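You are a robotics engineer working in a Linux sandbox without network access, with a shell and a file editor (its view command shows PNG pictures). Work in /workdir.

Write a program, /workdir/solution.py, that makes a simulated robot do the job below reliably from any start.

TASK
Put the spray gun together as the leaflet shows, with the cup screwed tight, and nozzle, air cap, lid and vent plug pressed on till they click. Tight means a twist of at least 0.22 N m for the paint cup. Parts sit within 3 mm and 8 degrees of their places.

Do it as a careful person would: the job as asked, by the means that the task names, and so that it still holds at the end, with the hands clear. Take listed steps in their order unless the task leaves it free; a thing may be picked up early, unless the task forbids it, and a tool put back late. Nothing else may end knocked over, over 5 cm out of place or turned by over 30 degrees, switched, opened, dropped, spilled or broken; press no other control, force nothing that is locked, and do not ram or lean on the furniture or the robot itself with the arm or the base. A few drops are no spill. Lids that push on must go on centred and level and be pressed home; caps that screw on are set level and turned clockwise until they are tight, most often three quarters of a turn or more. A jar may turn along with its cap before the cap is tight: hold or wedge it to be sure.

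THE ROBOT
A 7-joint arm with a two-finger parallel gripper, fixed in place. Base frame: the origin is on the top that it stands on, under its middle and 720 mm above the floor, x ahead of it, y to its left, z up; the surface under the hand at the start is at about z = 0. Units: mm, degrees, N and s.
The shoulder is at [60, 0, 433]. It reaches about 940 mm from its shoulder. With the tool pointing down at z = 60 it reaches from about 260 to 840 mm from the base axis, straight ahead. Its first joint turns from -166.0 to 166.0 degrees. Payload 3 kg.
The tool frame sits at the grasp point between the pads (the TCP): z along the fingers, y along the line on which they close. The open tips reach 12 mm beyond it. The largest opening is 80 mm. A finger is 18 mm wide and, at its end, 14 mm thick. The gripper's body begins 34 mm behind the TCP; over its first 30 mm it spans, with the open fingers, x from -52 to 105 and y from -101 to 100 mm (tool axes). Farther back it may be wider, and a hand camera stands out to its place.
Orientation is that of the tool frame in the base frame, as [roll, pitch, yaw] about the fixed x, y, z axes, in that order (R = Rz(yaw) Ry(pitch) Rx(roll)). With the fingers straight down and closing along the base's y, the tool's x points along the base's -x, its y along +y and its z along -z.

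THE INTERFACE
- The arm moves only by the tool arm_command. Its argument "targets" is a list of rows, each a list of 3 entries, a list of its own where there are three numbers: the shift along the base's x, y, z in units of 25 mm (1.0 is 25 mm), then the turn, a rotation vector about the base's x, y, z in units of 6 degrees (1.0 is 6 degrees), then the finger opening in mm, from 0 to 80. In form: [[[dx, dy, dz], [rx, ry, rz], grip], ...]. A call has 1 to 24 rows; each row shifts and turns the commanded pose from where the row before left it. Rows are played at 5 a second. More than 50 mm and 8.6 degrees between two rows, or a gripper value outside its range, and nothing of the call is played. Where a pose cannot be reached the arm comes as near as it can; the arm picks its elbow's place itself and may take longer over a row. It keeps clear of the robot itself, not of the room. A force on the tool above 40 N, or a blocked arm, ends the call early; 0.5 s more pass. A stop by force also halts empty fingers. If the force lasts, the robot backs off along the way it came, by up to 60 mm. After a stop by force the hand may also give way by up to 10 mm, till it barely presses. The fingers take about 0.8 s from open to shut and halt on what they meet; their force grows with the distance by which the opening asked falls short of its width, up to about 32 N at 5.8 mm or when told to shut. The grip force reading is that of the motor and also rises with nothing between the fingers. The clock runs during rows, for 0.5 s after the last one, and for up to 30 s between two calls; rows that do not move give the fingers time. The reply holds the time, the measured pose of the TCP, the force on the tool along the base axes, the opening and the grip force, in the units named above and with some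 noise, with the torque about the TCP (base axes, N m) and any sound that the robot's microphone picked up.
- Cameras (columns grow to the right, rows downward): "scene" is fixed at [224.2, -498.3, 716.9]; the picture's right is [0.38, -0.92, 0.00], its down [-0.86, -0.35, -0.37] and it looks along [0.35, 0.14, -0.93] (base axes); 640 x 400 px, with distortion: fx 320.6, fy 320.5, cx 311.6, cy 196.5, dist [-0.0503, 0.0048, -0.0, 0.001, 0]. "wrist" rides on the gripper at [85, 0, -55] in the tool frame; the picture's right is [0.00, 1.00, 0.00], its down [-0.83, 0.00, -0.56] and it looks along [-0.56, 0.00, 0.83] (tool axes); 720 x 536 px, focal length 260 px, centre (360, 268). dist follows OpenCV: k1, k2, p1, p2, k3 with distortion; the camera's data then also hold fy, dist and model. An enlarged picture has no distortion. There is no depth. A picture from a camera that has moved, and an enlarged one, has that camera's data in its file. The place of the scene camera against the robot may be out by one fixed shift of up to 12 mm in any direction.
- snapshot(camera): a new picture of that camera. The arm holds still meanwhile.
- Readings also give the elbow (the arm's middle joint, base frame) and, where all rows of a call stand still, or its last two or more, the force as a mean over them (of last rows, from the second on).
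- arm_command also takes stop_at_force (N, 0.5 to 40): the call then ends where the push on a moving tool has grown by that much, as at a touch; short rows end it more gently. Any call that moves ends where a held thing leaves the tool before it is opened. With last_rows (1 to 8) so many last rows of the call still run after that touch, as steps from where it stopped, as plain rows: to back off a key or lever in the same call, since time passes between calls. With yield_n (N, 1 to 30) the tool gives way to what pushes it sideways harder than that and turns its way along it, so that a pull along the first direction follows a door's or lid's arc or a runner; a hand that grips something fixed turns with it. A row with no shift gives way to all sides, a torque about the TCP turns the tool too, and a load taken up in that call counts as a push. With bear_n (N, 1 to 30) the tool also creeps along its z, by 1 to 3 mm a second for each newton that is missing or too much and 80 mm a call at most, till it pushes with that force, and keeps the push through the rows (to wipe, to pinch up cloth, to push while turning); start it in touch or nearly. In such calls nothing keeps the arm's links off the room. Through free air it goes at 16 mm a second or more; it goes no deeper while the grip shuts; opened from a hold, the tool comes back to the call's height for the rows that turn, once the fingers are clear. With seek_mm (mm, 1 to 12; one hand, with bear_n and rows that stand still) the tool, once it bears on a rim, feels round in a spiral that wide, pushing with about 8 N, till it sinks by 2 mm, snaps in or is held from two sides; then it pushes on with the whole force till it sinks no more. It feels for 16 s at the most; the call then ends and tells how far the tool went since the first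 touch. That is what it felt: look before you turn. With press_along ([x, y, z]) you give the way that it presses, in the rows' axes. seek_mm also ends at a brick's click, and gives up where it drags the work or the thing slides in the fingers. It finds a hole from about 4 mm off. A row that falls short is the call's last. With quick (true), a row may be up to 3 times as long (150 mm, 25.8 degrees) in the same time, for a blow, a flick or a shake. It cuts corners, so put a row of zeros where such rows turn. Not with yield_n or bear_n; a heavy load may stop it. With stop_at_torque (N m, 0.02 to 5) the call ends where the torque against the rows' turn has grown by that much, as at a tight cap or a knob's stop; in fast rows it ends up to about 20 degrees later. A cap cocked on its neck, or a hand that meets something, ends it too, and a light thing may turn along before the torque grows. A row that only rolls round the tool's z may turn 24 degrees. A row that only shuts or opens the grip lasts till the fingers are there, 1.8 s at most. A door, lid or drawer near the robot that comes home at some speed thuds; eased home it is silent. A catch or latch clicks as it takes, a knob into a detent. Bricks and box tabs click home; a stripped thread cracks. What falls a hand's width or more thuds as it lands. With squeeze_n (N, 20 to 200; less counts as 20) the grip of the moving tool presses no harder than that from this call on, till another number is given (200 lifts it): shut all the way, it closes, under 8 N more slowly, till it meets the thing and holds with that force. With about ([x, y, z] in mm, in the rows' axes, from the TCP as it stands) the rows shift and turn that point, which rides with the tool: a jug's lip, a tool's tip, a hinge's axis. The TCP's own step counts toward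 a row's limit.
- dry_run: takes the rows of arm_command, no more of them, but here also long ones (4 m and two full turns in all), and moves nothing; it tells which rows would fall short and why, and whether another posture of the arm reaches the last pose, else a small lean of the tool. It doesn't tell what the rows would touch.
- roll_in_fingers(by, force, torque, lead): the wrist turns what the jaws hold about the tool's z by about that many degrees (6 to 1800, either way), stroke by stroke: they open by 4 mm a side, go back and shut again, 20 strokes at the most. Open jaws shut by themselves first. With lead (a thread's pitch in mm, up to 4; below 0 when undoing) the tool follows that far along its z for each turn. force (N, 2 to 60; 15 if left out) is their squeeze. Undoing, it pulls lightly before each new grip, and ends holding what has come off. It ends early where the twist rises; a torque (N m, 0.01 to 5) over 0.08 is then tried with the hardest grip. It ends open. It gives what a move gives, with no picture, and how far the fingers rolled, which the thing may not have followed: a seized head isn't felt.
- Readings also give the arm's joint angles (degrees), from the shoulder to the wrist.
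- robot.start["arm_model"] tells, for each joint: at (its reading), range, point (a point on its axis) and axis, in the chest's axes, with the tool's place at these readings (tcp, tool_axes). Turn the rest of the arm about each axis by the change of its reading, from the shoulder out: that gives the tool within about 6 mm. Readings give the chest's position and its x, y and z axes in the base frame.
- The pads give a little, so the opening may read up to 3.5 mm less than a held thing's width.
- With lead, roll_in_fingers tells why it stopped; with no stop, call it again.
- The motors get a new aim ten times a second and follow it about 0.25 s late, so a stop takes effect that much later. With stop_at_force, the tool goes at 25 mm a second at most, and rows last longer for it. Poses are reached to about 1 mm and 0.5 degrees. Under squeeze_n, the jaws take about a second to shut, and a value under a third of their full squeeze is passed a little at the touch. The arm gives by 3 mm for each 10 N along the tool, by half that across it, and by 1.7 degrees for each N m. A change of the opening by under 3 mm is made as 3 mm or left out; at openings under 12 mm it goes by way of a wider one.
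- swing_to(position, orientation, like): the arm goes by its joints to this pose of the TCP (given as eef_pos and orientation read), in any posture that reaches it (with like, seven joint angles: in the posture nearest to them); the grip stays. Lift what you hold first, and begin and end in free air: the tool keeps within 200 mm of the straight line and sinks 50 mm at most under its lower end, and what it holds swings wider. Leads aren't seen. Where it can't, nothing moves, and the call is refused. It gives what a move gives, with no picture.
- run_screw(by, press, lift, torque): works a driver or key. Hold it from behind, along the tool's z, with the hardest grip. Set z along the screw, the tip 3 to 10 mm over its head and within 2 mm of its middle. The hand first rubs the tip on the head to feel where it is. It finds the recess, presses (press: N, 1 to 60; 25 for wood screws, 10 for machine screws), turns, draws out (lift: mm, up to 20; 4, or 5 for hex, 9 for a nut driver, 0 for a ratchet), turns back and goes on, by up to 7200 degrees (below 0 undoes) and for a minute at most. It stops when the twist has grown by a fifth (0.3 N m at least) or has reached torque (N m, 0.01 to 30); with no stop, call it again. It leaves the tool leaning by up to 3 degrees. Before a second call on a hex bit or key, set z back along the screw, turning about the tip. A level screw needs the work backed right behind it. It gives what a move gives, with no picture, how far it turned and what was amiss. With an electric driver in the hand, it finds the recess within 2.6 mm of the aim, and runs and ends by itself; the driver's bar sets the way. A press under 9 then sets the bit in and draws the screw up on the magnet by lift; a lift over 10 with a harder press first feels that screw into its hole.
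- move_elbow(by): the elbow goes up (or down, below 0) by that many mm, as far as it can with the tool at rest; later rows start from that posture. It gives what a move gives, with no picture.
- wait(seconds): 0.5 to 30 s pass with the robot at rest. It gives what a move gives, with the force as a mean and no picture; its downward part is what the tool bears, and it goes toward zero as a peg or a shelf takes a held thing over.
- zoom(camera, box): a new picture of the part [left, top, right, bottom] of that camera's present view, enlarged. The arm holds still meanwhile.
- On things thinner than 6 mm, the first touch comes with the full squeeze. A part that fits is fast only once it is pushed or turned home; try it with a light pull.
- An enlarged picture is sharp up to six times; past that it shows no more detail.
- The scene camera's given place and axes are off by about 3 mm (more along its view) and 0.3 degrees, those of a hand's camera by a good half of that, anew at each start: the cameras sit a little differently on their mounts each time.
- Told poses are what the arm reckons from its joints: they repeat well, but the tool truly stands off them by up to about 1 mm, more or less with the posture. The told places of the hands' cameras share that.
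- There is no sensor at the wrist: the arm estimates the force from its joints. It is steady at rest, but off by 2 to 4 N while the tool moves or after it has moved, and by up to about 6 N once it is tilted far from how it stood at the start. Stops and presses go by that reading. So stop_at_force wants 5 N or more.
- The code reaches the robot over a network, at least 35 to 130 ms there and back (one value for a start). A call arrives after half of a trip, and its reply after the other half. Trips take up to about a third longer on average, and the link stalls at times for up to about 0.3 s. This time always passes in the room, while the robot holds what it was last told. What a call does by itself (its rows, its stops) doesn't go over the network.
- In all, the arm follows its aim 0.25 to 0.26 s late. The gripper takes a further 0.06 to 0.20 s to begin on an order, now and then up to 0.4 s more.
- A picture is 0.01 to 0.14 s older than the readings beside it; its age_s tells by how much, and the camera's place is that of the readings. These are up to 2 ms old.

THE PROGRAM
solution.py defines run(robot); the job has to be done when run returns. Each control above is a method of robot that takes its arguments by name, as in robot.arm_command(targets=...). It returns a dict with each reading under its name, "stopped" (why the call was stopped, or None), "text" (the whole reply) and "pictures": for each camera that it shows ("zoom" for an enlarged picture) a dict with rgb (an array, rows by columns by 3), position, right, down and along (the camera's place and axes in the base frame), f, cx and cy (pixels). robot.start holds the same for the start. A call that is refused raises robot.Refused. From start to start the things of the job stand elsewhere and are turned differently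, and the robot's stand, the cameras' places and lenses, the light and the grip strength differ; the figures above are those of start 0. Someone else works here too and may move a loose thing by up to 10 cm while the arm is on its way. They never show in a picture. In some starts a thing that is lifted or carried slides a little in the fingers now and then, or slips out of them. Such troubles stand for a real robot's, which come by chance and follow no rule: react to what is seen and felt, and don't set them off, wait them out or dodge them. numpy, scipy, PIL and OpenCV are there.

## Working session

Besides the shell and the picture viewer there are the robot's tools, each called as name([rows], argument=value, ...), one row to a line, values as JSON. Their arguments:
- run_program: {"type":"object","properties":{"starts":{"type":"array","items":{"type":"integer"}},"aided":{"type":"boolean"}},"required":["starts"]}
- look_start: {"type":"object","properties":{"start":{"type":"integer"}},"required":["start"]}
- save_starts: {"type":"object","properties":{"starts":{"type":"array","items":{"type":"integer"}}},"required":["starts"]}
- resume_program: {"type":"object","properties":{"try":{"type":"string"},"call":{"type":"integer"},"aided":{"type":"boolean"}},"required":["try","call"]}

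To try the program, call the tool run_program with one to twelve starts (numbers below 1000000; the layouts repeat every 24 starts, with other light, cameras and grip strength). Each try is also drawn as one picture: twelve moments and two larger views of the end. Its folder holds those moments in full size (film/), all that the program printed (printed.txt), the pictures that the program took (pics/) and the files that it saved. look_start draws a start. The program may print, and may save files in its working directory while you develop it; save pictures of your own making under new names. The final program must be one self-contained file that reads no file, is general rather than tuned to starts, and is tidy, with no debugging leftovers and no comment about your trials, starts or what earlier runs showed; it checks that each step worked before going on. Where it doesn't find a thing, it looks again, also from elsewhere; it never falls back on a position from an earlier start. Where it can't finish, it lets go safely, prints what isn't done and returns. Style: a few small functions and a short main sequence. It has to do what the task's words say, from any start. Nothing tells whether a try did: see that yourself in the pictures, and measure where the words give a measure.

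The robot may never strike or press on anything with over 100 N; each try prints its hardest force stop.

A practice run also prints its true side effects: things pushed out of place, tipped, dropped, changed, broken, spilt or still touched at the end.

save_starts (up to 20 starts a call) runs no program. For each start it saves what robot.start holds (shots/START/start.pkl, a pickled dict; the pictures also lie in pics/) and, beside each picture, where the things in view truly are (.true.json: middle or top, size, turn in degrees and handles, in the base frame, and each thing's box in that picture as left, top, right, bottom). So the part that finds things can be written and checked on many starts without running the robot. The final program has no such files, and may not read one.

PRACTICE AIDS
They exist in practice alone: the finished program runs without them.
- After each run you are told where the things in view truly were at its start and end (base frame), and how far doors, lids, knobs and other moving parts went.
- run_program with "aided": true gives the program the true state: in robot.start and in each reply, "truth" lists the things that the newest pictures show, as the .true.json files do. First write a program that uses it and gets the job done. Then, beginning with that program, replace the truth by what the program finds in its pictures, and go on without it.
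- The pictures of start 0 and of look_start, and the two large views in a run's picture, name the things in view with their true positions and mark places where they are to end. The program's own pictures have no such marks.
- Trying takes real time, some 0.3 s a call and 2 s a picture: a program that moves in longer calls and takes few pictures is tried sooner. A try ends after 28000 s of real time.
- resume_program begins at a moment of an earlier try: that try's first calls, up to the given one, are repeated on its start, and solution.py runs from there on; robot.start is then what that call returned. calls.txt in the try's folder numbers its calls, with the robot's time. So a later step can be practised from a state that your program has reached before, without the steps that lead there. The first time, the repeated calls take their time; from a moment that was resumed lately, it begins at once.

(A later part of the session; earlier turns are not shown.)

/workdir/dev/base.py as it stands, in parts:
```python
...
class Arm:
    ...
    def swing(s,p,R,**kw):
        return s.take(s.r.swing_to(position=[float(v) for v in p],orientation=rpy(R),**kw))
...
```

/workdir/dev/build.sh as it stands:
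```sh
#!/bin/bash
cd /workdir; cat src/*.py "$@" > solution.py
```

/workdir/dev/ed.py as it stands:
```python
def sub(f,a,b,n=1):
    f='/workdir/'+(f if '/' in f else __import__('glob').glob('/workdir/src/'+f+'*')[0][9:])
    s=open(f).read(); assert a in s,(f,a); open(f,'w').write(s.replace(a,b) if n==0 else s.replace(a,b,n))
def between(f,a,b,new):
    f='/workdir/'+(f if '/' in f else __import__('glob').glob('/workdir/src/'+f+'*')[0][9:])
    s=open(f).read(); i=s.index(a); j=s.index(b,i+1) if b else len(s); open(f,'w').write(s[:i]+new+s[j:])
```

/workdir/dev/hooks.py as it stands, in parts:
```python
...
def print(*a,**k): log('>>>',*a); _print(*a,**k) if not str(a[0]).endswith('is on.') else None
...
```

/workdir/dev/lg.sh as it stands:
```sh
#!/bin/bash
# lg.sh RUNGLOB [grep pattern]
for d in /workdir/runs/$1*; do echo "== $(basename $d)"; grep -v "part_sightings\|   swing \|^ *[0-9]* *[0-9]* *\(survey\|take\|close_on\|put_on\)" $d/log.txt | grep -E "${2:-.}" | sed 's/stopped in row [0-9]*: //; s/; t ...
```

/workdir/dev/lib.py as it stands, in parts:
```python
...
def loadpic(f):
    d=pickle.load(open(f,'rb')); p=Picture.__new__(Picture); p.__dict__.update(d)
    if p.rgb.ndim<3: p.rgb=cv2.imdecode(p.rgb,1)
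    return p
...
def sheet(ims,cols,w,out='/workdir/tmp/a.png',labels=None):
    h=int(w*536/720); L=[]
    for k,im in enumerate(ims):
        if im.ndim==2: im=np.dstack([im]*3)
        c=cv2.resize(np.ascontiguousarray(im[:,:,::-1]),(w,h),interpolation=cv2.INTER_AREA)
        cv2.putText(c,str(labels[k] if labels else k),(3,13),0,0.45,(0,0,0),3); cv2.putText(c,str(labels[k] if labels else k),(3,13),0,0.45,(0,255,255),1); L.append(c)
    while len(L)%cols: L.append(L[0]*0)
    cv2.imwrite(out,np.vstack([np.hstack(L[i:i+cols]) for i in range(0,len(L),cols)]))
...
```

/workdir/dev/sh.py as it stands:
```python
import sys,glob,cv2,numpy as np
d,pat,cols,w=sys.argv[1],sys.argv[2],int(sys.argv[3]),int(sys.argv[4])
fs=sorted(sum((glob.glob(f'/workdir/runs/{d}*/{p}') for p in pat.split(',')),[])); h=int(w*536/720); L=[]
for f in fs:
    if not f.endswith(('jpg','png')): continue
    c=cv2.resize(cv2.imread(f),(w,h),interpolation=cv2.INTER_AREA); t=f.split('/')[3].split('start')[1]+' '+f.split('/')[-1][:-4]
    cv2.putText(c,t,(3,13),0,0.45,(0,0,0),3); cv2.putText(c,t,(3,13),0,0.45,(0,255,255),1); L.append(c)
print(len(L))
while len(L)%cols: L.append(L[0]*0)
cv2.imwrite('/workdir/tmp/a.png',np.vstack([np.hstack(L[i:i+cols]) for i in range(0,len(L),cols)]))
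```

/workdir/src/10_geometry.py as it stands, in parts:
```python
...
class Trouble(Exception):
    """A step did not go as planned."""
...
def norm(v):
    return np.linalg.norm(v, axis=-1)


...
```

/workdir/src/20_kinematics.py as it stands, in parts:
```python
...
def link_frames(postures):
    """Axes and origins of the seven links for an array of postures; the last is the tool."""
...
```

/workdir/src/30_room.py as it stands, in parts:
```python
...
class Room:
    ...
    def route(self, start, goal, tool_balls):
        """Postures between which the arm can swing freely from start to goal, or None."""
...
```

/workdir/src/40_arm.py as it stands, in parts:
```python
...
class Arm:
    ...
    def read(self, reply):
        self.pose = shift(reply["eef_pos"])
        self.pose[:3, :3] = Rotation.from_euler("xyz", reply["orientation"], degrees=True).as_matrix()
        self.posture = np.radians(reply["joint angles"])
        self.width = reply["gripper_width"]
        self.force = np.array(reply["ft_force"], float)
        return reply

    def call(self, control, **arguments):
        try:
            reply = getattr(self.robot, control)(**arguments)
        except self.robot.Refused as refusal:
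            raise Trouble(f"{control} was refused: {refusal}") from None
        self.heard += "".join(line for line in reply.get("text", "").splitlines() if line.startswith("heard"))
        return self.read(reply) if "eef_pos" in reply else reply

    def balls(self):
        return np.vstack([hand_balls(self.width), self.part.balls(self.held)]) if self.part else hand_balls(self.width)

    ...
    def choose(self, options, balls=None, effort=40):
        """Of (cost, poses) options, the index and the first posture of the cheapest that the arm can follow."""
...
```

```bash
cd /workdir; cat dev/x1.py | head -30; sed -n 92,102p runs/023_start1/calls.txt | cut -c1-200
cat > dev/x2.py <<'E'

np.set_printoptions(precision=1,suppress=True,linewidth=200)
def run(robot):
    def q(r): return np.array(r['joint angles'])
    q0=q(robot.start); print('start',q0)
    def sw(leg,like=True):
        axes, origins = link_frames(np.radians(leg)[None])
        kw=dict(position=origins[6][0].tolist(),orientation=Rotation.from_matrix(axes[6][0]).as_euler("xyz", degrees=True).tolist())
        if like: kw['like']=list(map(float,leg))
        try:
            r=robot.swing_to(**kw); return q(r)
        except robot.Refused as e: return None
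    g=np.array([-18.71,13.99,21.01,162.64,10.54,12.04,-53.])
    for f in (1,.9,.8,.7,.6,.5,.4,.3,.2,.1):
        r=sw(q0+f*(g-q0)); print(f,q0+f*(g-q0),r)
        if r is not None: break
    for k in range(4):
        if r is None: break
        here=r
        for f in (1,.8,.6,.4,.2,.1):
            r=sw(here+f*(g-here)); print(' ',f,here+f*(g-here),r)
            if r is not None: break
        if f==1: break
    print('back',sw(q0))
E
dev/build.sh dev/x2.py
cat > tmp/s1.py <<'E'
exec(open('/workdir/dev/lib.py').read())
for a,b in (([-10.1,30.2,-32.2,160.6,-101.6,-16.3,15.6],[-18.71,13.99,21.01,162.64,10.54,12.04,-53.]),([38.2,18.2,-35.8,137.7,-81.1,-11.8,36.4],[38.5,48.32,11.38,113.92,-1.29,10.64,47.]),([-33,22,11,162,-94,12,27],[-20,27,16,138,15,59,-65])):
    Q=np.radians(np.linspace(a,b,7)); A,O=link_frames(Q)
    for k in range(7): print(np.degrees(Q[k]).round(),O[6][k].round(),A[6][k][:,2],O[4][k].round())
    print()
E
python3 tmp/s1.py
```

```text
np.set_printoptions(precision=2,suppress=True,linewidth=200)
def run(robot):
    st=robot.start; st.setdefault('pictures',{}); st['pictures']['wrist']=robot.snapshot(camera='wrist')['pictures']['wrist']
    arm=Arm(robot,Room((0,0,3000))); arm.opening=0.0; P=arm.pose.copy()
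    a=unit(P[:3,2]*[1,1,0]); b=np.cross(Z,a)
    def truth(r): return [(t['centre'],t['tilt']) for t in r.get('truth',[]) if t['name'] in('vent plug',)]
    T=shift(a*-0.3+b*0.3-6*Z)@P; arm.move(T); arm.settle(T); arm.rest(2); f0=arm.force
    for k in range(12):
        arm.line(shift(-1.2*Z)@arm.aim,step=0.7); arm.rest(2); d=arm.pose[:3,3]-P[:3,3]; f=arm.force-f0
        p=arm.picture(carry(arm.pose,grid([-12,18],[-12,12],[-5,25]))); cv2.imwrite('e%02d.jpg'%k,p.rgb[:,:,::-1])
        print(k,np.array([d@a,d@b,d[2]]),np.array([f@a,f@b,f[2]]),arm.width,arm.heard,truth(robot.snapshot(camera='wrist')))
92 118.9 s arm_command
93 120.6 s arm_command
94 121.4 s arm_command
95 122.7 s arm_command
96 124.0 s arm_command
97 124.8 s arm_command
98 124.9 s zoom
99 126.0 s arm_command
100 126.2 s zoom
101 127.3 s arm_command
102 127.4 s zoom
[ -10.   30.  -32.  161. -102.  -16.   16.] [248. -86.  94.] [-0.13  0.11 -0.99] [ 231. -186.  294.]
[-12.  27. -23. 161. -83. -12.   4.] [301. -76.  88.] [-0.06  0.06 -1.  ] [ 256. -156.  294.]
[-13.  25. -14. 161. -64.  -7.  -7.] [341. -65.  90.] [-0.04  0.02 -1.  ] [ 279. -123.  298.]
[-14.  22.  -6. 162. -46.  -2. -19.] [368. -50.  97.] [-0.04  0.   -1.  ] [297. -89. 307.]
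[-16.  19.   3. 162. -27.   3. -30.] [383. -30. 106.] [-0.06  0.01 -1.  ] [310. -54. 318.]
[-17.  17.  12. 162.  -8.   7. -42.] [386.  -4. 117.] [-0.1   0.05 -0.99] [319. -19. 331.]
[-19.  14.  21. 163.  11.  12. -53.] [381.  28. 129.] [-0.14  0.12 -0.98] [322.  16. 346.]

[ 38.  18. -36. 138. -81. -12.  36.] [566. 127. 239.] [ 0.47  0.07 -0.88] [470.  24. 414.]
[ 38.  23. -28. 134. -68.  -8.  38.] [584. 184. 217.] [ 0.47  0.07 -0.88] [481.  83. 389.]
[ 38.  28. -20. 130. -54.  -4.  40.] [587. 245. 189.] [ 0.44  0.07 -0.9 ] [481. 144. 360.]
[ 38.  33. -12. 126. -41.  -1.  42.] [573. 305. 156.] [ 0.38  0.09 -0.92] [469. 205. 328.]
[ 38.  38.  -4. 122. -28.   3.  43.] [543. 364. 120.] [ 0.28  0.11 -0.95] [448. 264. 298.]
[ 38.  43.   4. 118. -15.   7.  45.] [497. 421.  86.] [ 0.15  0.15 -0.98] [417. 319. 270.]
[ 38.  48.  11. 114.  -1.  11.  47.] [437. 475.  57.] [-0.01  0.19 -0.98] [379. 371. 248.]

[-33.  22.  11. 162. -94.  12.  27.] [302. -28.  92.] [-0.1  -0.11 -0.99] [295. -89. 308.]
[-31.  23.  12. 158. -76.  20.  12.] [335. -57.  87.] [-0.17 -0.21 -0.96] [323. -85. 310.]
[-29.  24.  13. 154. -58.  28.  -4.] [354. -74.  87.] [-0.29 -0.24 -0.93] [351. -78. 312.]
[-26.  24.  14. 150. -40.  36. -19.] [363. -74.  92.] [-0.42 -0.19 -0.89] [379. -69. 316.]
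[-24.  25.  14. 146. -21.  43. -34.] [368. -55.  99.] [-0.53 -0.06 -0.84] [406. -57. 321.]
[-22.  26.  15. 142.  -3.  51. -50.] [376. -15. 111.] [-0.61  0.14 -0.78] [432. -43. 327.]
[-20.  27.  16. 138.  15.  59. -65.] [390.  40. 130.] [-0.62  0.37 -0.69] [457. -27. 335.]
```

resume_program(try="023_start1", call=98)

```text
start 1: the program ran to its end; ended at 130 s after 9 calls; force stops 0; side effects: gun air cap is still touched; picture: runs/024_start1/film.png
truly, at the start (base frame, mm): paint strainer middle [824.0, 363.0, 19.0], turned -153.0 degrees; cup seal middle [644.0, 372.0, 21.0], turned -135.0 degrees; cup sieve middle [465.0, 238.0, 16.0], turned -56.0 degrees; fluid nozzle middle [293.0, -29.0, 28.0], turned -45.0 degrees; air cap middle [239.0, -83.0, 35.0], turned 45.0 degrees; paint cup middle [389.0, 292.0, 24.0], turned 17.0 degrees; cup lid middle [348.0, 100.0, 18.0], turned 110.0 degrees; vent plug middle [614.0, 190.0, 8.0], turned 159.0 degrees
truly, at the end (base frame, mm): paint strainer middle [824.0, 363.0, 19.0], turned -153.0 degrees; cup seal middle [644.0, 372.0, 21.0], turned -135.0 degrees; cup sieve middle [465.0, 238.0, 16.0], turned -56.0 degrees; fluid nozzle middle [422.0, 71.0, 125.0], turned 135.0 degrees; air cap middle [377.0, 25.0, 125.0], turned -165.0 degrees; paint cup middle [389.0, 292.0, 24.0], turned 17.0 degrees; cup lid middle [348.0, 100.0, 18.0], turned 110.0 degrees; vent plug middle [614.0, 190.0, 8.0], turned 159.0 degrees; spray gun leaflet middle [601.0, -112.0, 133.0], turned -141.0 degrees
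start [ -10.1   30.2  -32.2  160.6 -101.6  -16.3   15.6]
1 [-18.7  14.   21.  162.6  10.5  12.  -53. ] None
0.9 [-17.8  15.6  15.7 162.4  -0.7   9.2 -46.1] None
0.8 [-17.   17.2  10.4 162.2 -11.9   6.4 -39.3] None
0.7 [-16.1  18.9   5.  162.  -23.1   3.5 -32.4] None
0.6 [-15.3  20.5  -0.3 161.8 -34.3   0.7 -25.6] None
0.5 [-14.4  22.1  -5.6 161.6 -45.5  -2.1 -18.7] None
0.4 [-13.5  23.7 -10.9 161.4 -56.7  -5.  -11.8] [-14.5  23.8 -10.2 161.  -58.1  -4.4 -10.7]
  1 [-18.7  14.   21.  162.6  10.5  12.  -53. ] [-19.   14.   21.2 162.5  10.2  12.4 -53. ]
back None
```

```bash
cd /workdir; cat > dev/x2.py <<'E'

np.set_printoptions(precision=1,suppress=True,linewidth=200)
def run(robot):
    def q(r): return np.array(r['joint angles'])
    q0=q(robot.start)
    def sw(leg,like=True):
        axes, origins = link_frames(np.radians(leg)[None])
        kw=dict(position=origins[6][0].tolist(),orientation=Rotation.from_matrix(axes[6][0]).as_euler("xyz", degrees=True).tolist())
        if like: kw['like']=list(map(float,leg))
        try:
            r=robot.swing_to(**kw); return q(r)
        except robot.Refused as e: return None
    g=np.array([-18.71,13.99,21.01,162.64,10.54,12.04,-53.])
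    def go(a,b,d=0):
        r=sw(q0+b*(g-q0)); print(' '*d,a,b,r)
        if r is None and d<4: go(a,(a+b)/2,d+1); go((a+b)/2,b,d+1)
    go(0,1); go(1,0)
    go(0,0.1); go(0.1,1); go(1,0.2); go(0.2,1); go(1,0.3); go(0.3,0); go(0,0.45)
E
dev/build.sh dev/x2.py
```

```text
(no output)
```

resume_program(try="023_start1", call=98)

```text
start 1: the program ran to its end; ended at 154 s after 19 calls; force stops 0; side effects: gun air cap is still touched; picture: runs/025_start1/film.png
truly, at the start (base frame, mm): paint strainer middle [824.0, 363.0, 19.0], turned -153.0 degrees; cup seal middle [644.0, 372.0, 21.0], turned -135.0 degrees; cup sieve middle [465.0, 238.0, 16.0], turned -56.0 degrees; fluid nozzle middle [293.0, -29.0, 28.0], turned -45.0 degrees; air cap middle [239.0, -83.0, 35.0], turned 45.0 degrees; paint cup middle [389.0, 292.0, 24.0], turned 17.0 degrees; cup lid middle [348.0, 100.0, 18.0], turned 110.0 degrees; vent plug middle [614.0, 190.0, 8.0], turned 159.0 degrees
truly, at the end (base frame, mm): paint strainer middle [824.0, 363.0, 19.0], turned -153.0 degrees; cup seal middle [644.0, 372.0, 21.0], turned -135.0 degrees; cup sieve middle [465.0, 238.0, 16.0], turned -56.0 degrees; fluid nozzle middle [422.0, 71.0, 125.0], turned 135.0 degrees; air cap middle [357.0, -59.0, 90.0], turned -52.0 degrees; paint cup middle [389.0, 292.0, 24.0], turned 17.0 degrees; cup lid middle [348.0, 100.0, 18.0], turned 110.0 degrees; vent plug middle [614.0, 190.0, 8.0], turned 159.0 degrees; spray gun leaflet middle [601.0, -112.0, 133.0], turned -141.0 degrees
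 0 1 None
  0 0.5 None
   0 0.25 [-12.6  26.2 -18.6 160.6 -75.8  -8.8   0.6]
   0.25 0.5 [-13.8  22.3  -6.2 161.7 -45.4  -2.7 -18.8]
  0.5 1 [-19.3  13.9  21.3 162.8   8.6  12.1 -51.4]
 1 0 None
  1 0.5 [-13.8  22.1  -6.  161.7 -44.8  -2.1 -19.2]
  0.5 0 None
   0.5 0.25 [-10.6  26.3 -20.3 161.5 -72.2 -10.   -2.6]
   0.25 0 [ -9.4  30.5 -33.1 161.2 -99.1 -16.9  13. ]
 0 0.1 [-10.5  28.5 -27.2 161.1 -89.2 -13.5   7.8]
 0.1 1 None
  0.1 0.55 [-14.8  21.2  -2.8 161.7 -39.5  -0.4 -22.6]
  0.55 1 [-18.7  14.   20.8 162.7   9.   12.  -51.8]
 1 0.2 [-14.6  26.4 -19.2 161.7 -76.2  -9.8  -1.8]
 0.2 1 [-19.   13.9  21.2 162.7   9.8  11.9 -52.3]
 1 0.3 [-12.6  25.1 -16.1 162.  -64.3  -8.   -8.5]
 0.3 0 [  -9.    30.5  -33.3  160.9 -100.4  -16.9   14.5]
 0 0.45 [-13.5  23.   -8.8 161.3 -52.4  -3.6 -14.1]
```

```bash
cd /workdir; cat > tmp/e.py <<'E'
exec(open('/workdir/dev/ed.py').read())
between('30','def gentle_legs',None,'''def is_gentle(start, goal):
    """Whether the tool stays near the straight line in a swing from one posture to the other."""
    tool = link_frames(np.linspace(start, goal, 13))[1][6]
    straight = np.linspace(tool[0], tool[-1], 13)
    return norm(tool - straight).max() < 110 and tool[:, 2].min() > straight[:, 2].min() - 25


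''')
between('40','    def travel(','    def choose(','''    def swing(self, start, goal, splits=5):
        """Swing by the joints from one posture to another; in halves if the swing is wide or the robot refuses it."""
        axes, origins = link_frames(goal[None])
        try:
            if not is_gentle(start, goal):
                raise Trouble("a swing is too wide")
            reply = self.call("swing_to", position=origins[6][0].tolist(), like=np.degrees(goal).tolist(),
                              orientation=Rotation.from_matrix(axes[6][0]).as_euler("xyz", degrees=True).tolist())
        except Trouble:
            if not splits:
                raise
            self.swing(start, (start + goal) / 2, splits - 1)
            self.swing((start + goal) / 2, goal, splits - 1)
            return
        self.aim = self.pose
        if reply["stopped"]:
            raise Trouble("a swing was stopped: " + reply["stopped"])

    def travel(self, pose, posture):
        """Swing to a tool pose, in this posture, round all obstacles."""
        path = self.room.route(self.posture, posture, self.balls())
        if path is None:
            raise Trouble("no free path")
        for start, goal in zip(path, path[1:]):
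            self.swing(start, goal)
        if norm(self.pose[:3, 3] - pose[:3, 3]) > 5:
            raise Trouble("a swing fell short")

''')
E
python3 tmp/e.py; dev/build.sh dev/hooks.py; python3 -c "import solution"
```

```text
(no output)
```

run_program(starts=[1,0,6,9], aided=true)

```text
start 1: the program ran to its end; ended at 236 s after 190 calls; force stops 0; side effects: none; picture: runs/026_start1/film.png
truly, at the start (base frame, mm): paint strainer middle [824.0, 363.0, 19.0], turned -153.0 degrees; cup seal middle [644.0, 372.0, 21.0], turned -135.0 degrees; cup sieve middle [465.0, 238.0, 16.0], turned -56.0 degrees; fluid nozzle middle [293.0, -29.0, 28.0], turned -45.0 degrees; air cap middle [239.0, -83.0, 35.0], turned 45.0 degrees; paint cup middle [389.0, 292.0, 24.0], turned 17.0 degrees; cup lid middle [348.0, 100.0, 18.0], turned 110.0 degrees; vent plug middle [614.0, 190.0, 8.0], turned 159.0 degrees
truly, at the end (base frame, mm): paint strainer middle [459.0, 107.0, 168.0], turned 34.0 degrees; cup seal middle [644.0, 372.0, 21.0], turned -135.0 degrees; cup sieve middle [465.0, 238.0, 16.0], turned -56.0 degrees; air cap middle [419.0, 68.0, 125.0], turned 135.0 degrees; paint cup middle [389.0, 292.0, 24.0], turned 17.0 degrees; cup lid middle [348.0, 100.0, 18.0], turned 110.0 degrees; vent plug middle [614.0, 190.0, 8.0], turned 159.0 degrees; spray gun leaflet middle [601.0, -112.0, 133.0], turned -141.0 degrees
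Trouble with the strainer: it is not home.
Trouble with the strainer: it is not home.
Trouble with the strainer: it is not home.
Trouble with the strainer: it is not home.
Trouble with the strainer: it is not home.
Trouble with the strainer: it is not home.
Trouble with the strainer: it is not home.
Stopped, as the strainer would not go on. Not done: strainer, seal, cup, sieve, lid, vent plug.

start 0: the program ran to its end; ended at 401 s after 316 calls; force stops 0; side effects: none; picture: runs/026_start0/film.png
truly, at the start (base frame, mm): paint strainer middle [429.0, -421.0, 19.0], turned -170.0 degrees; cup seal middle [756.0, -261.0, 21.0], turned -162.0 degrees; cup sieve middle [350.0, -178.0, 16.0], turned 41.0 degrees; fluid nozzle middle [237.0, -277.0, 28.0], turned -90.0 degrees; air cap middle [161.0, -278.0, 35.0], turned 0.0 degrees; paint cup middle [479.0, -192.0, 24.0], turned -36.0 degrees; cup lid middle [88.0, -389.0, 18.0], turned -118.0 degrees; vent plug middle [508.0, -394.0, 8.0], turned -63.0 degrees; spray gun leaflet middle [399.0, -564.0, 133.0], turned 178.0 degrees
truly, at the end (base frame, mm): paint strainer middle [450.0, -298.0, 168.0], turned -157.0 degrees; cup seal middle [451.0, -298.0, 149.0], turned -165.0 degrees; cup sieve middle [350.0, -178.0, 16.0], turned 41.0 degrees; air cap middle [395.0, -298.0, 125.0], turned -90.0 degrees; paint cup middle [920.0, -221.0, 41.0], turned 60.0 degrees; cup lid middle [88.0, -389.0, 18.0], turned -118.0 degrees; vent plug middle [508.0, -394.0, 8.0], turned -63.0 degrees; spray gun leaflet middle [399.0, -564.0, 133.0], turned 178.0 degrees
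Trouble with the air cap: it does not hold still.
Trouble with the cup: it has slipped in the fingers.
Trouble with the cup: there is no way to take it.
Trouble with the cup: there is no way to take it.
Trouble with the cup: there is no way to take it.
Trouble with the cup: there is no way to take it.
Trouble with the cup: there is no way to take it.
Trouble with the cup: there is no way to take it.
Stopped, as the cup would not go on. Not done: cup, sieve, lid, vent plug.

start 6: the program ran to its end; ended at 1580 s after 823 calls; force stops 0; side effects: none; picture: runs/026_start6/film.png
truly, at the start (base frame, mm): paint strainer middle [575.0, 101.0, 19.0], turned -13.0 degrees; cup seal middle [345.0, 115.0, 21.0], turned 50.0 degrees; cup sieve middle [517.0, 486.0, 16.0], turned 105.0 degrees; fluid nozzle middle [626.0, 453.0, 28.0], turned 135.0 degrees; air cap middle [680.0, 508.0, 35.0], turned -135.0 degrees; paint cup middle [383.0, 434.0, 24.0], turned -14.0 degrees; cup lid middle [620.0, 612.0, 18.0], turned -145.0 degrees; vent plug middle [342.0, 190.0, 8.0], turned 61.0 degrees; spray gun leaflet middle [188.0, 478.0, 133.0], turned 46.0 degrees
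truly, at the end (base frame, mm): cup seal middle [461.0, 317.0, 149.0], turned 63.0 degrees; air cap middle [500.0, 356.0, 125.0], turned -45.0 degrees; paint cup middle [461.0, 317.0, 192.0], turned 6.0 degrees; cup lid middle [461.0, 317.0, 243.0], turned 60.0 degrees; vent plug middle [461.0, 317.0, 263.0], turned 155.0 degrees
Trouble with the vent plug: it could not be taken the right way.
Trouble with the vent plug: it could not be taken the right way.
Trouble with the vent plug: a move was stopped: stopped in row 3: the held thing left the tool; the commanded pose is now the measured one.

start 9: the program ran to its end; ended at 638 s after 467 calls; force stops 0; side effects: none; picture: runs/026_start9/film.png
truly, at the start (base frame, mm): paint strainer middle [372.0, 462.0, 19.0], turned -107.0 degrees; cup seal middle [242.0, 775.0, 21.0], turned -80.0 degrees; cup sieve middle [296.0, 421.0, 16.0], turned -98.0 degrees; fluid nozzle middle [277.0, 337.0, 28.0], turned 0.0 degrees; air cap middle [278.0, 260.0, 35.0], turned 90.0 degrees; paint cup middle [409.0, 591.0, 24.0], turned 75.0 degrees; cup lid middle [133.0, 542.0, 18.0], turned 105.0 degrees; vent plug middle [283.0, 713.0, 8.0], turned -146.0 degrees
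truly, at the end (base frame, mm): paint strainer middle [372.0, 462.0, 19.0], turned -107.0 degrees; cup seal middle [242.0, 775.0, 21.0], turned -80.0 degrees; cup sieve middle [296.0, 421.0, 16.0], turned -98.0 degrees; fluid nozzle middle [298.0, 498.0, 125.0], turned 28.0 degrees; air cap middle [278.0, 295.0, 34.0], turned 74.0 degrees; paint cup middle [409.0, 591.0, 24.0], turned 75.0 degrees; cup lid middle [133.0, 542.0, 18.0], turned 105.0 degrees; vent plug middle [283.0, 713.0, 8.0], turned -146.0 degrees
Trouble with the air cap: it is no longer where it was.
Trouble with the air cap: it does not hold still.
Trouble with the air cap: it is no longer where it was.
Trouble with the air cap: it was not found.
Trouble with the air cap: it was not found.
Trouble with the air cap: it was not found.
Trouble with the air cap: it was not found.
Stopped, as the air cap would not go on. Not done: air cap, strainer, seal, cup, sieve, lid, vent plug.
```

```bash
cd /workdir; dev/lg.sh 026_start1 | sed -n '/air cap is on/,$p' | head -24; dev/lg.sh 026_start9 | sed -n '/nozzle is on/,$p' | head -40
```

```text
 125 162 >>> The air cap is on.
 125 162 choose_taking strainer direct c2.8 lean -38 tilt 39 open 18 held [-16.13 -0. 24.22] at [-438. 78. 19.] 5.4s
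 130 174 look_before_taking [0.13 0.34 -0. -0.09 0.76 -0.01] 0.85 err [1.19 -1.27 -0.28] v022_prestrainer 0.1s
 144 189 look_in_hand True [2.06 0.71 -0.81 0.62 -1.85 0.51] 0.77 0.83 w 10.1 err [0.98 -0.92 1.72] v023_handstrainer 0.6s
 149 198 look_in_hand True [-0.35 -0.54 -0.36 -0.45 0.36 -0.36] 0.84 w 10.1 err [-0.39 0.01 1.47] v024_handstrainer 0.1s
 151 199 look_at_seat [0.24 -0.48 -0.08] 0.67 v025_seatstrainer 0.4s
 156 208 . {'stop_at_force': 8} at [-3.18 0.09 178.5 ] F [-1.2 -0.36 -1.2 ] w 10.1 FSTOP []
 158 208 look_at_seat [0.37 -0.2 -0.16] 0.71 v026_seatstrainer 0.4s
 158 208 look_on_gun [0.06 -0.08 2.31] 0.79 col 0.56 HELD tilt 0.9 [-0.2 -0.6 0.05] v027_onstrainer 0.6s
 158 208 feel_in True 0.6s
 163 214 look_at_seat [0.01 0.12 0. ] 0.77 0.3s
 163 214 look_on_gun [0.21 0.09 12.34] 0.79 col 0.60 tilt 1.7 [0.5 0.11 0.05] v028_onstrainer 0.5s
 165 216 look_at_seat [-0.02 0.13 0.01] 0.77 0.4s
 165 216 look_on_gun [0.22 0.09 12.33] 0.79 col 0.60 tilt 1.8 [0.5 0.11 0.05] v029_onstrainer 0.7s
 165 216 >>> Trouble with the strainer: it is not home.
 165 216 get_clear
 167 217 look_at_seat [-0.02 0.12 0.01] 0.77 0.4s
 167 217 look_on_gun [0.17 0.09 12.33] 0.79 col 0.58 tilt 1.8 [0.5 0.11 0.05] v030_onstrainer 0.6s
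 169 219 look_at_seat [-0.02 0.12 0.01] 0.77 0.4s
 169 219 look_on_gun [0.22 0.09 12.33] 0.79 col 0.59 tilt 1.7 [0.5 0.11 0.05] v031_onstrainer 0.7s
 169 219 >>> Trouble with the strainer: it is not home.
 169 219 get_clear
 171 220 look_at_seat [-0.02 0.12 0.01] 0.77 0.4s
 171 220 look_on_gun [0.22 0.09 12.33] 0.79 col 0.60 tilt 1.8 [0.5 0.11 0.05] v032_onstrainer 0.6s
 82 105 >>> The nozzle is on.
 82 105 choose_taking air cap direct c0.2 lean -90 tilt 0 open 12 held [-12.5 -0. 3.2] at [289. -19. 35.] 1.1s
 87 110 best_sighting v014_closeaircap 0.6s
 87 110 >>> Trouble with the air cap: it is no longer where it was.
 87 110 get_clear
 93 118 best_sighting v015_closeaircap 0.5s
 96 122 best_sighting v016_closeaircap 0.7s
 96 122 identify v017_survey [] 2.4s
 96 122 choose_taking air cap direct c0.5 lean -90 tilt 1 open 12 held [-12.5 0. 3.2] at [254. -27. 35.] 0.1s
 101 129 best_sighting v018_closeaircap 0.6s
 101 129 look_before_taking [-18.33 9.82 0.08 -3.58 1.25 146.68] 0.41 err [6.2 0.08 1.79] v019_preaircap 1.2s
 101 129 choose_taking air cap direct c0.5 lean -90 tilt 2 open 12 held [-12.5 0. 3.2] at [255. -13. 36.] 0.1s
 106 136 best_sighting v020_closeaircap 0.5s
 106 136 look_before_taking [19.51 -4.72 -0.02 3.53 -0.1 -140.34] 0.37 err [-6.11 3.82 0.97] v021_preaircap 1.1s
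 106 136 choose_taking air cap direct c0.4 lean -90 tilt 0 open 12 held [-12.5 0. 3.2] at [251. -25. 35.] 0.1s
 111 143 best_sighting v022_closeaircap 0.5s
 111 143 look_before_taking [-18.57 5.74 -0.02 0.66 -0.56 133.49] 0.39 err [5.85 -0.55 0.75] v023_preaircap 1.0s
 111 143 choose_taking air cap direct c0.5 lean -90 tilt 1 open 12 held [-12.5 -0. 3.2] at [255. -13. 35.] 0.1s
 116 150 best_sighting v024_closeaircap 0.5s
 116 150 look_before_taking [-5.54 -9.36 0.06 0.02 -1.89 55.83] 0.38 err [4.17 6.02 1.35] v025_preaircap 1.0s
 116 150 choose_taking air cap direct c0.3 lean -90 tilt 1 open 12 held [-12.5 -0. 3.2] at [249. -15. 35.] 0.1s
 116 150 >>> Trouble with the air cap: it does not hold still.
 116 150 get_clear
 116 150 choose_taking air cap direct c0.3 lean -90 tilt 1 open 12 held [-12.5 -0. 3.2] at [249. -15. 35.] 0.1s
 121 155 best_sighting v026_closeaircap 1.0s
 121 155 >>> Trouble with the air cap: it is no longer where it was.
 121 155 get_clear
 127 163 best_sighting v027_closeaircap 0.6s
 130 167 best_sighting v028_closeaircap 0.5s
 130 167 identify v029_survey ['air cap'] 2.3s
 134 173 identify v030_survey ['air cap'] 0.1s
 140 181 best_sighting v031_closeaircap 0.5s
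 143 185 best_sighting v032_closeaircap 0.5s
 143 185 identify v033_survey ['air cap'] 2.1s
 147 190 identify v034_survey ['air cap'] 0.5s
 151 195 identify v035_survey ['air cap'] 0.1s
 154 198 identify v036_survey ['air cap'] 0.1s
 161 207 best_sighting v037_closeaircap 0.6s
 165 214 best_sighting v038_closeaircap 0.6s
 165 214 identify v039_survey ['air cap'] 2.4s
```

```bash
cd /workdir; python3 dev/sh.py 026_start1 'v027*,v028*' 2 720; cp tmp/a.png tmp/b.png; python3 dev/sh.py 026_start9 'v014*,v015*,v016*,v018*,v019*,v020*' 3 480
```

```text
2
6
```

View /workdir/tmp/b.png

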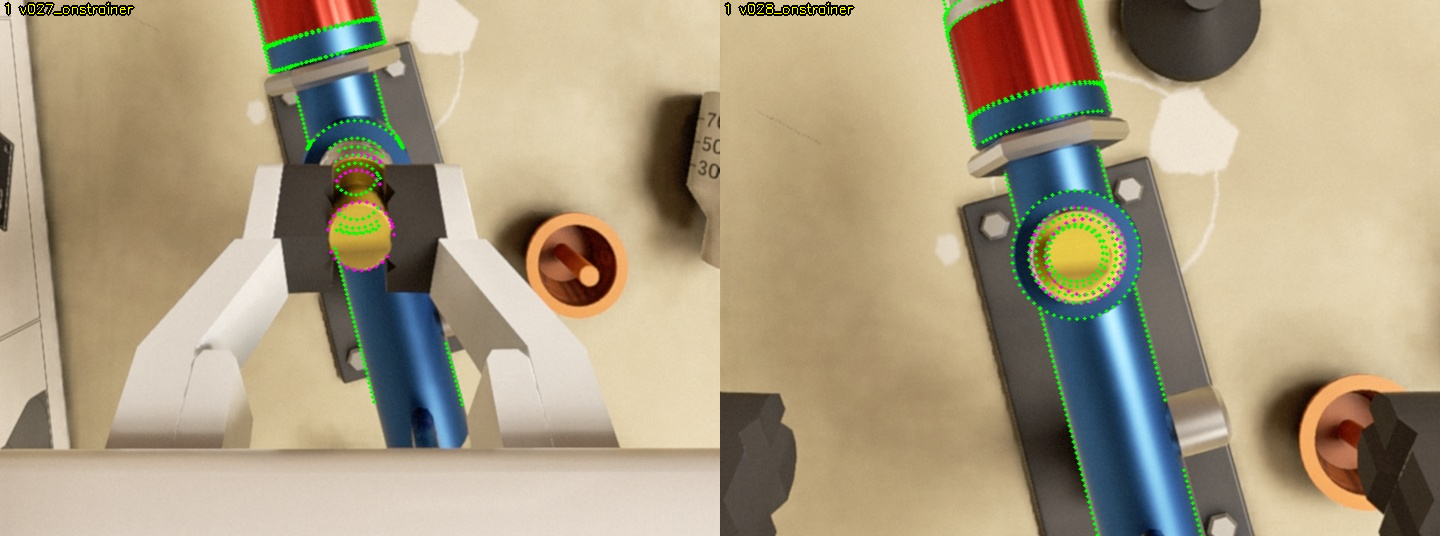

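View /workdir/tmp/a.png

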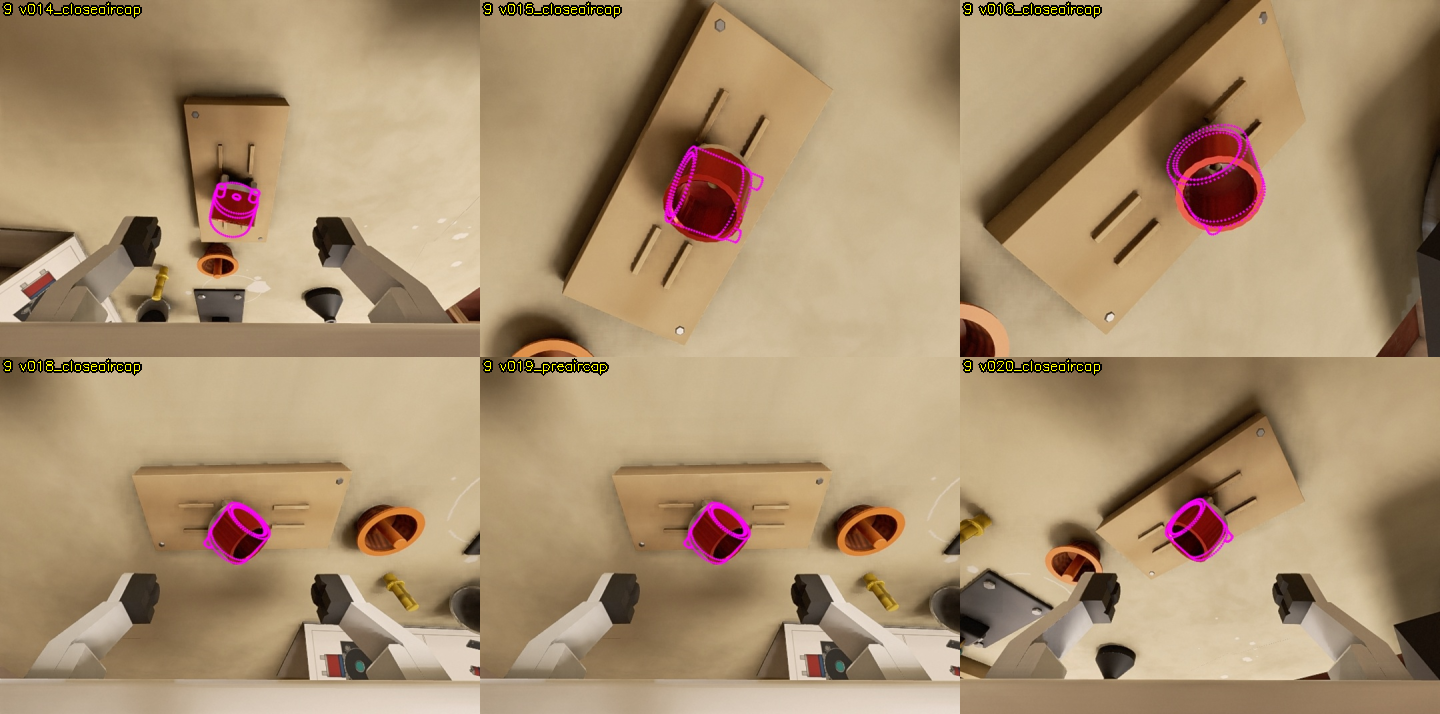

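```bash
cd /workdir; ls runs/026_start9/pics | sed -n 1,60p | tr '\n' ' '; sed -n 80,92p runs/026_start9/calls.txt; cat > tmp/v1.py <<'E'
exec(open('/workdir/dev/lib.py').read())
import json
fs=sorted(glob.glob('/workdir/runs/026_start9/pics/*.png'))
n=[int(os.path.basename(f)[:3]) for f in fs]
print(n[:40])
E
python3 tmp/v1.py
```

```text
000_scene.json 000_scene.png 000_wrist.json 000_wrist.png 002_zoom.json 002_zoom.png 005_zoom.json 005_zoom.png 009_wrist.json 009_wrist.png 014_zoom.json 014_zoom.png 017_zoom.json 017_zoom.png 021_zoom.json 021_zoom.png 025_zoom.json 025_zoom.png 030_zoom.json 030_zoom.png 034_zoom.json 034_zoom.png 040_zoom.json 040_zoom.png 057_zoom.json 057_zoom.png 062_zoom.json 062_zoom.png 064_zoom.json 064_zoom.png 075_zoom.json 075_zoom.png 081_zoom.json 081_zoom.png 099_zoom.json 099_zoom.png 103_zoom.json 103_zoom.png 105_zoom.json 105_zoom.png 109_zoom.json 109_zoom.png 112_zoom.json 112_zoom.png 116_zoom.json 116_zoom.png 120_zoom.json 120_zoom.png 122_zoom.json 122_zoom.png 126_zoom.json 126_zoom.png 128_zoom.json 128_zoom.png 131_zoom.json 131_zoom.png 134_zoom.json 134_zoom.png 137_zoom.json 137_zoom.png 80 104.3 s arm_command
81 105.1 s arm_command
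82 105.2 s zoom
83 108.3 s swing_to
84 109.1 s arm_command
85 109.2 s zoom
86 110.5 s arm_command
87 110.6 s zoom
88 113.9 s swing_to
89 114.7 s arm_command
90 114.8 s zoom
91 117.5 s swing_to
92 118.3 s arm_command
[0, 0, 2, 5, 9, 14, 17, 21, 25, 30, 34, 40, 57, 62, 64, 75, 81, 99, 103, 105, 109, 112, 116, 120, 122, 126, 128, 131, 134, 137, 139, 143, 145, 148, 152, 155, 160, 163, 166, 170]
```

```bash
cd /workdir; cat > tmp/v1.py <<'E'
exec(open('/workdir/dev/lib.py').read())
d='/workdir/runs/026_start9/'
fs=sorted(glob.glob(d+'pics/*.png')); print(len(fs))
ims=[loadpic(d+n+'.pkl').rgb for n in('v014_closeaircap','v015_closeaircap','v016_closeaircap','v031_closeaircap','v032_closeaircap','v038_closeaircap')]
ims=[cv2.resize(im[120:420,160:563],(720,536)) for im in ims]
sheet([(255*(i/255.)**0.7).astype(np.uint8) for i in ims],3,480)
E
python3 tmp/v1.py; ls runs/026_start9/film
```

```text
135
00_0s.png
01_24s.png
02_60s.png
03_83s.png
04_121s.png
05_153s.png
06_214s.png
07_265s.png
08_366s.png
09_451s.png
10_588s.png
11_638s.png
```

View /workdir/tmp/a.png

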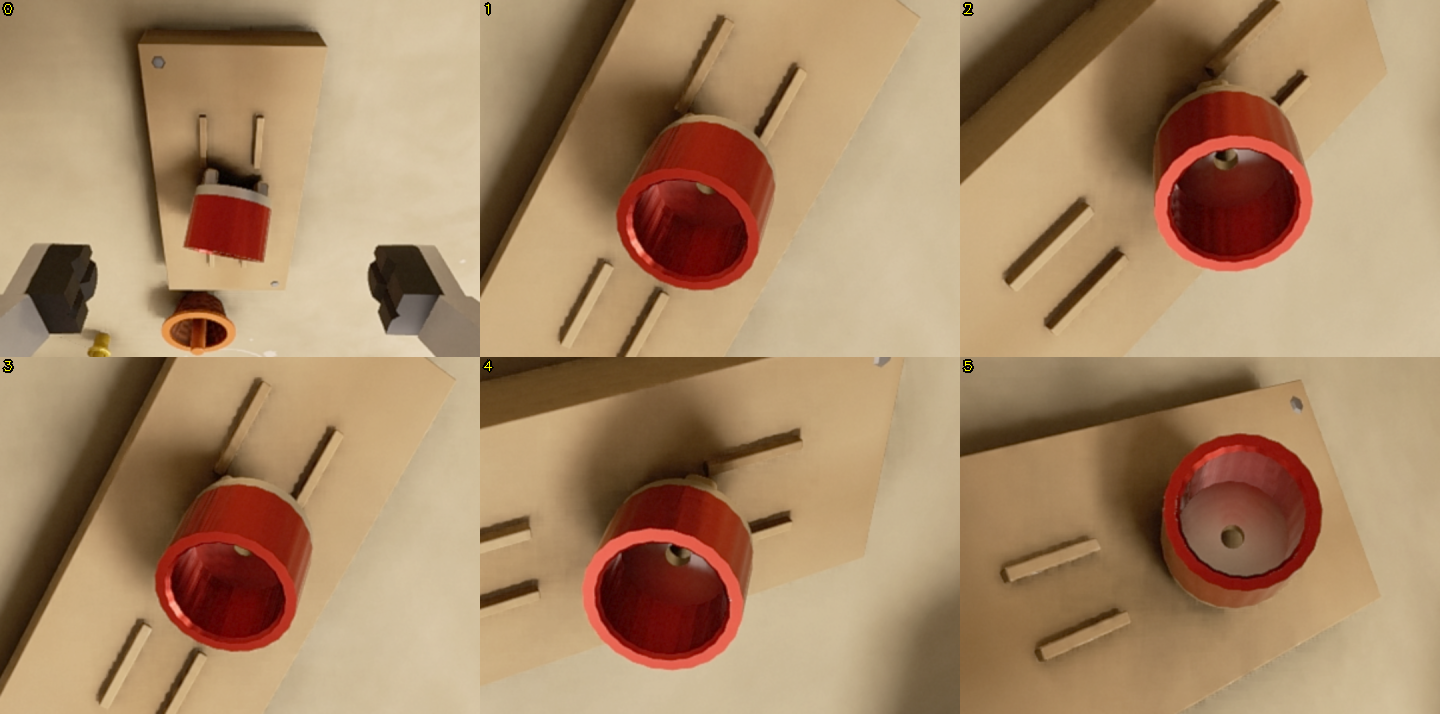

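```bash
cd /workdir; dev/lg.sh 026_start0 | sed -n '/nozzle is on/,/air cap is on/p' | head -40;  dev/lg.sh 026_start0 | sed -n '/seal is on/,$p' | head -30
```

```text
 71 87 >>> The nozzle is on.
 71 87 choose_taking air cap direct c0.6 lean -90 tilt 0 open 12 held [-12.5 0. 3.2] at [289. -19. 35.] 1.3s
 74 91 look_before_taking [-1.21 0.54 -0.02 -20.26 -0.35 -0.51] 0.68 err [0.19 -0.02 0.14] v013_preaircap 0.5s
 74 91 choose_taking air cap direct c0.8 lean -90 tilt 0 open 12 held [-12.5 -0. 3.2] at [290. -20. 35.] 0.3s
 77 93 look_before_taking [-0.35 0.17 -0.01 -160.03 0.42 -0.22] 0.67 err [-0.16 0.05 0.15] v014_preaircap 0.5s
 77 93 choose_taking air cap direct c0.6 lean -90 tilt 0 open 12 held [-12.5 0. 3.2] at [290. -20. 35.] 0.3s
 80 96 look_before_taking [-0. 0.23 0. -160.14 -0.72 -0.19] 0.67 err [-0.16 0.13 0.14] v015_preaircap 0.5s
 80 96 choose_taking air cap direct c1.0 lean -90 tilt 0 open 12 held [-12.5 0. 3.2] at [290. -20. 35.] 0.4s
 83 98 look_before_taking [0.26 -0.24 0. -20.15 -0.05 -0.52] 0.67 err [0.1 0.03 0.15] v016_preaircap 0.5s
 83 98 choose_taking air cap direct c0.6 lean -90 tilt 0 open 12 held [-12.5 -0. 3.2] at [290. -20. 35.] 0.3s
 83 98 >>> Trouble with the air cap: it does not hold still.
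 83 98 get_clear
 83 98 choose_taking air cap direct c0.6 lean -90 tilt 0 open 12 held [-12.5 -0. 3.2] at [290. -20. 35.] 0.3s
 86 101 look_before_taking [-0.04 0.22 0. -160.36 -0.82 -0.26] 0.67 err [0.07 0.08 0.13] v017_preaircap 0.5s
 86 101 choose_taking air cap direct c0.9 lean -90 tilt 0 open 12 held [-12.5 0. 3.2] at [290. -20. 35.] 0.4s
 89 104 look_before_taking [-0.2 -0.1 -0. -20.21 -0.06 -0.35] 0.66 err [-0.14 0.07 0.15] v018_preaircap 0.4s
 89 104 choose_taking air cap direct c0.7 lean -90 tilt 0 open 12 held [-12.5 -0. 3.2] at [290. -20. 35.] 0.3s
 92 106 look_before_taking [0.01 0.04 0. -160.48 -1.11 -0.31] 0.68 err [-0.12 0.03 0.13] v019_preaircap 0.5s
 92 106 choose_taking air cap direct c0.9 lean -90 tilt 0 open 12 held [-12.5 0. 3.2] at [290. -20. 35.] 0.4s
 95 109 look_before_taking [-0.02 -0.03 0. -0.41 0.01 -0.04] 0.67 err [-0.15 0.02 0.13] v020_preaircap 0.5s
 109 123 look_in_hand True [-0.63 -0.24 -0.16 -0.39 0.23 -0.02] 0.61 w 33.3 err [0.48 -0.61 0.47] v021_handaircap 0.1s
 113 128 look_in_hand True [0.2 0.19 0.45 -0.2 0.06 -0.01] 0.63 w 33.3 err [0.78 -0.4 0.2 ] v022_handaircap 0.1s
 115 129 look_at_seat [0.01 -0.14 -0.24] 0.83 v023_seataircap 0.3s
 122 139 . {'stop_at_force': 8} at [51.76 -0.9 127.3 ] F [0.5 -0.9 0.1] w 33.3 FSTOP []
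 123 142 . {'stop_at_force': 15} at [51.76 -1. 127.3 ] F [0.8 -0.4 0.5] w 33.3 FSTOP []
 125 143 look_at_seat [0.01 0.1 -0.11] 0.81 v024_seataircap 0.4s
 125 143 look_on_gun [-0.21 -0.15 1.61] 0.60 col 0.21 HELD tilt 0.1 [2.56 -0.2 0. ] v025_onaircap 0.6s
 125 143 feel_in True 0.6s
 130 148 look_at_seat [-0.04 -0.25 0.05] 0.65 0.3s
 130 148 look_on_gun [-0.11 0.01 2.08] 0.65 col 0.28 tilt 3.3 [2.56 -0.2 -1. ] v026_onaircap 0.5s
 139 161 . {'stop_at_force': 7} at [83.96 0.41 128. ] F [0.6 0.4 0.4] w 14.4 FSTOP []
 140 164 . {'stop_at_force': 24} at [82.76 0.51 128.1 ] F [0.8 -0.3 0.3] w 14.4 FSTOP ['heard: snap']
 143 168 press_home True heard: snap 0.1s
 145 169 look_at_seat [-0.01 -0.52 0.15] 0.77 0.2s
 145 169 look_on_gun [-0.01 0.02 -0.06] 0.65 col 0.17 tilt 0.4 [0.56 -0.2 0. ] v027_onaircap 0.5s
 145 169 >>> The air cap is on.
 223 265 >>> The seal is on.
 223 265 choose_taking cup direct c2.9 lean 68 tilt 22 open 12 held [53.82 0. 25.49] at [-31. -105. 25.] 2.0s
 227 275 look_before_taking [-2.67 0.06 -0. -0.17 -0.24 -0.05] 0.70 err [0.29 -1.36 1.01] v042_precup 0.1s
 241 289 look_in_hand True [0.19 -0.5 -0.15 0.43 0.96 -1.08] 0.67 w 49.3 err [0.1 -1.31 -0.04] v043_handcup 0.1s
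 243 293 . swing_to {} at [-290.78 -214.69 394.6 ] F [0.9 2.8 -1.4] w 5.3 the held thing left the tool ['heard: thud, thud']
 248 299 look_in_hand False [0. 0. 0. 0. 0. 0.] 0.22 0.25 w 0.0 err [-468.76 -77.36 194.01] v044_handcup 0.7s
 248 299 >>> Trouble with the cup: it has slipped in the fingers.
 248 299 get_clear
 251 304 identify v045_survey ['cup'] 1.5s
 257 314 best_sighting v046_closecup 0.9s
 260 318 best_sighting v047_closecup 0.8s
 260 318 identify v048_survey ['cup'] 2.9s
 266 327 best_sighting v049_closecup 0.9s
 269 330 best_sighting v050_closecup 0.3s
 269 330 identify v051_survey ['cup'] 3.3s
 273 336 identify v052_survey ['cup'] 0.3s
 281 349 best_sighting v053_closecup 0.4s
 284 352 best_sighting v054_closecup 0.3s
 284 352 identify v055_survey ['cup'] 2.1s
 287 357 identify v056_survey ['cup'] 0.8s
 290 362 identify v057_survey ['cup'] 0.9s
 295 370 identify v058_survey ['cup'] 0.4s
 302 379 best_sighting v059_closecup 0.7s
 305 382 best_sighting v060_closecup 0.8s
 305 382 identify v061_survey ['cup'] 3.8s
 311 392 best_sighting v062_closecup 0.7s
 314 395 best_sighting v063_closecup 0.6s
 314 395 identify v064_survey [] 3.9s
 314 395 >>> Trouble with the cup: there is no way to take it.
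 314 395 get_clear
```

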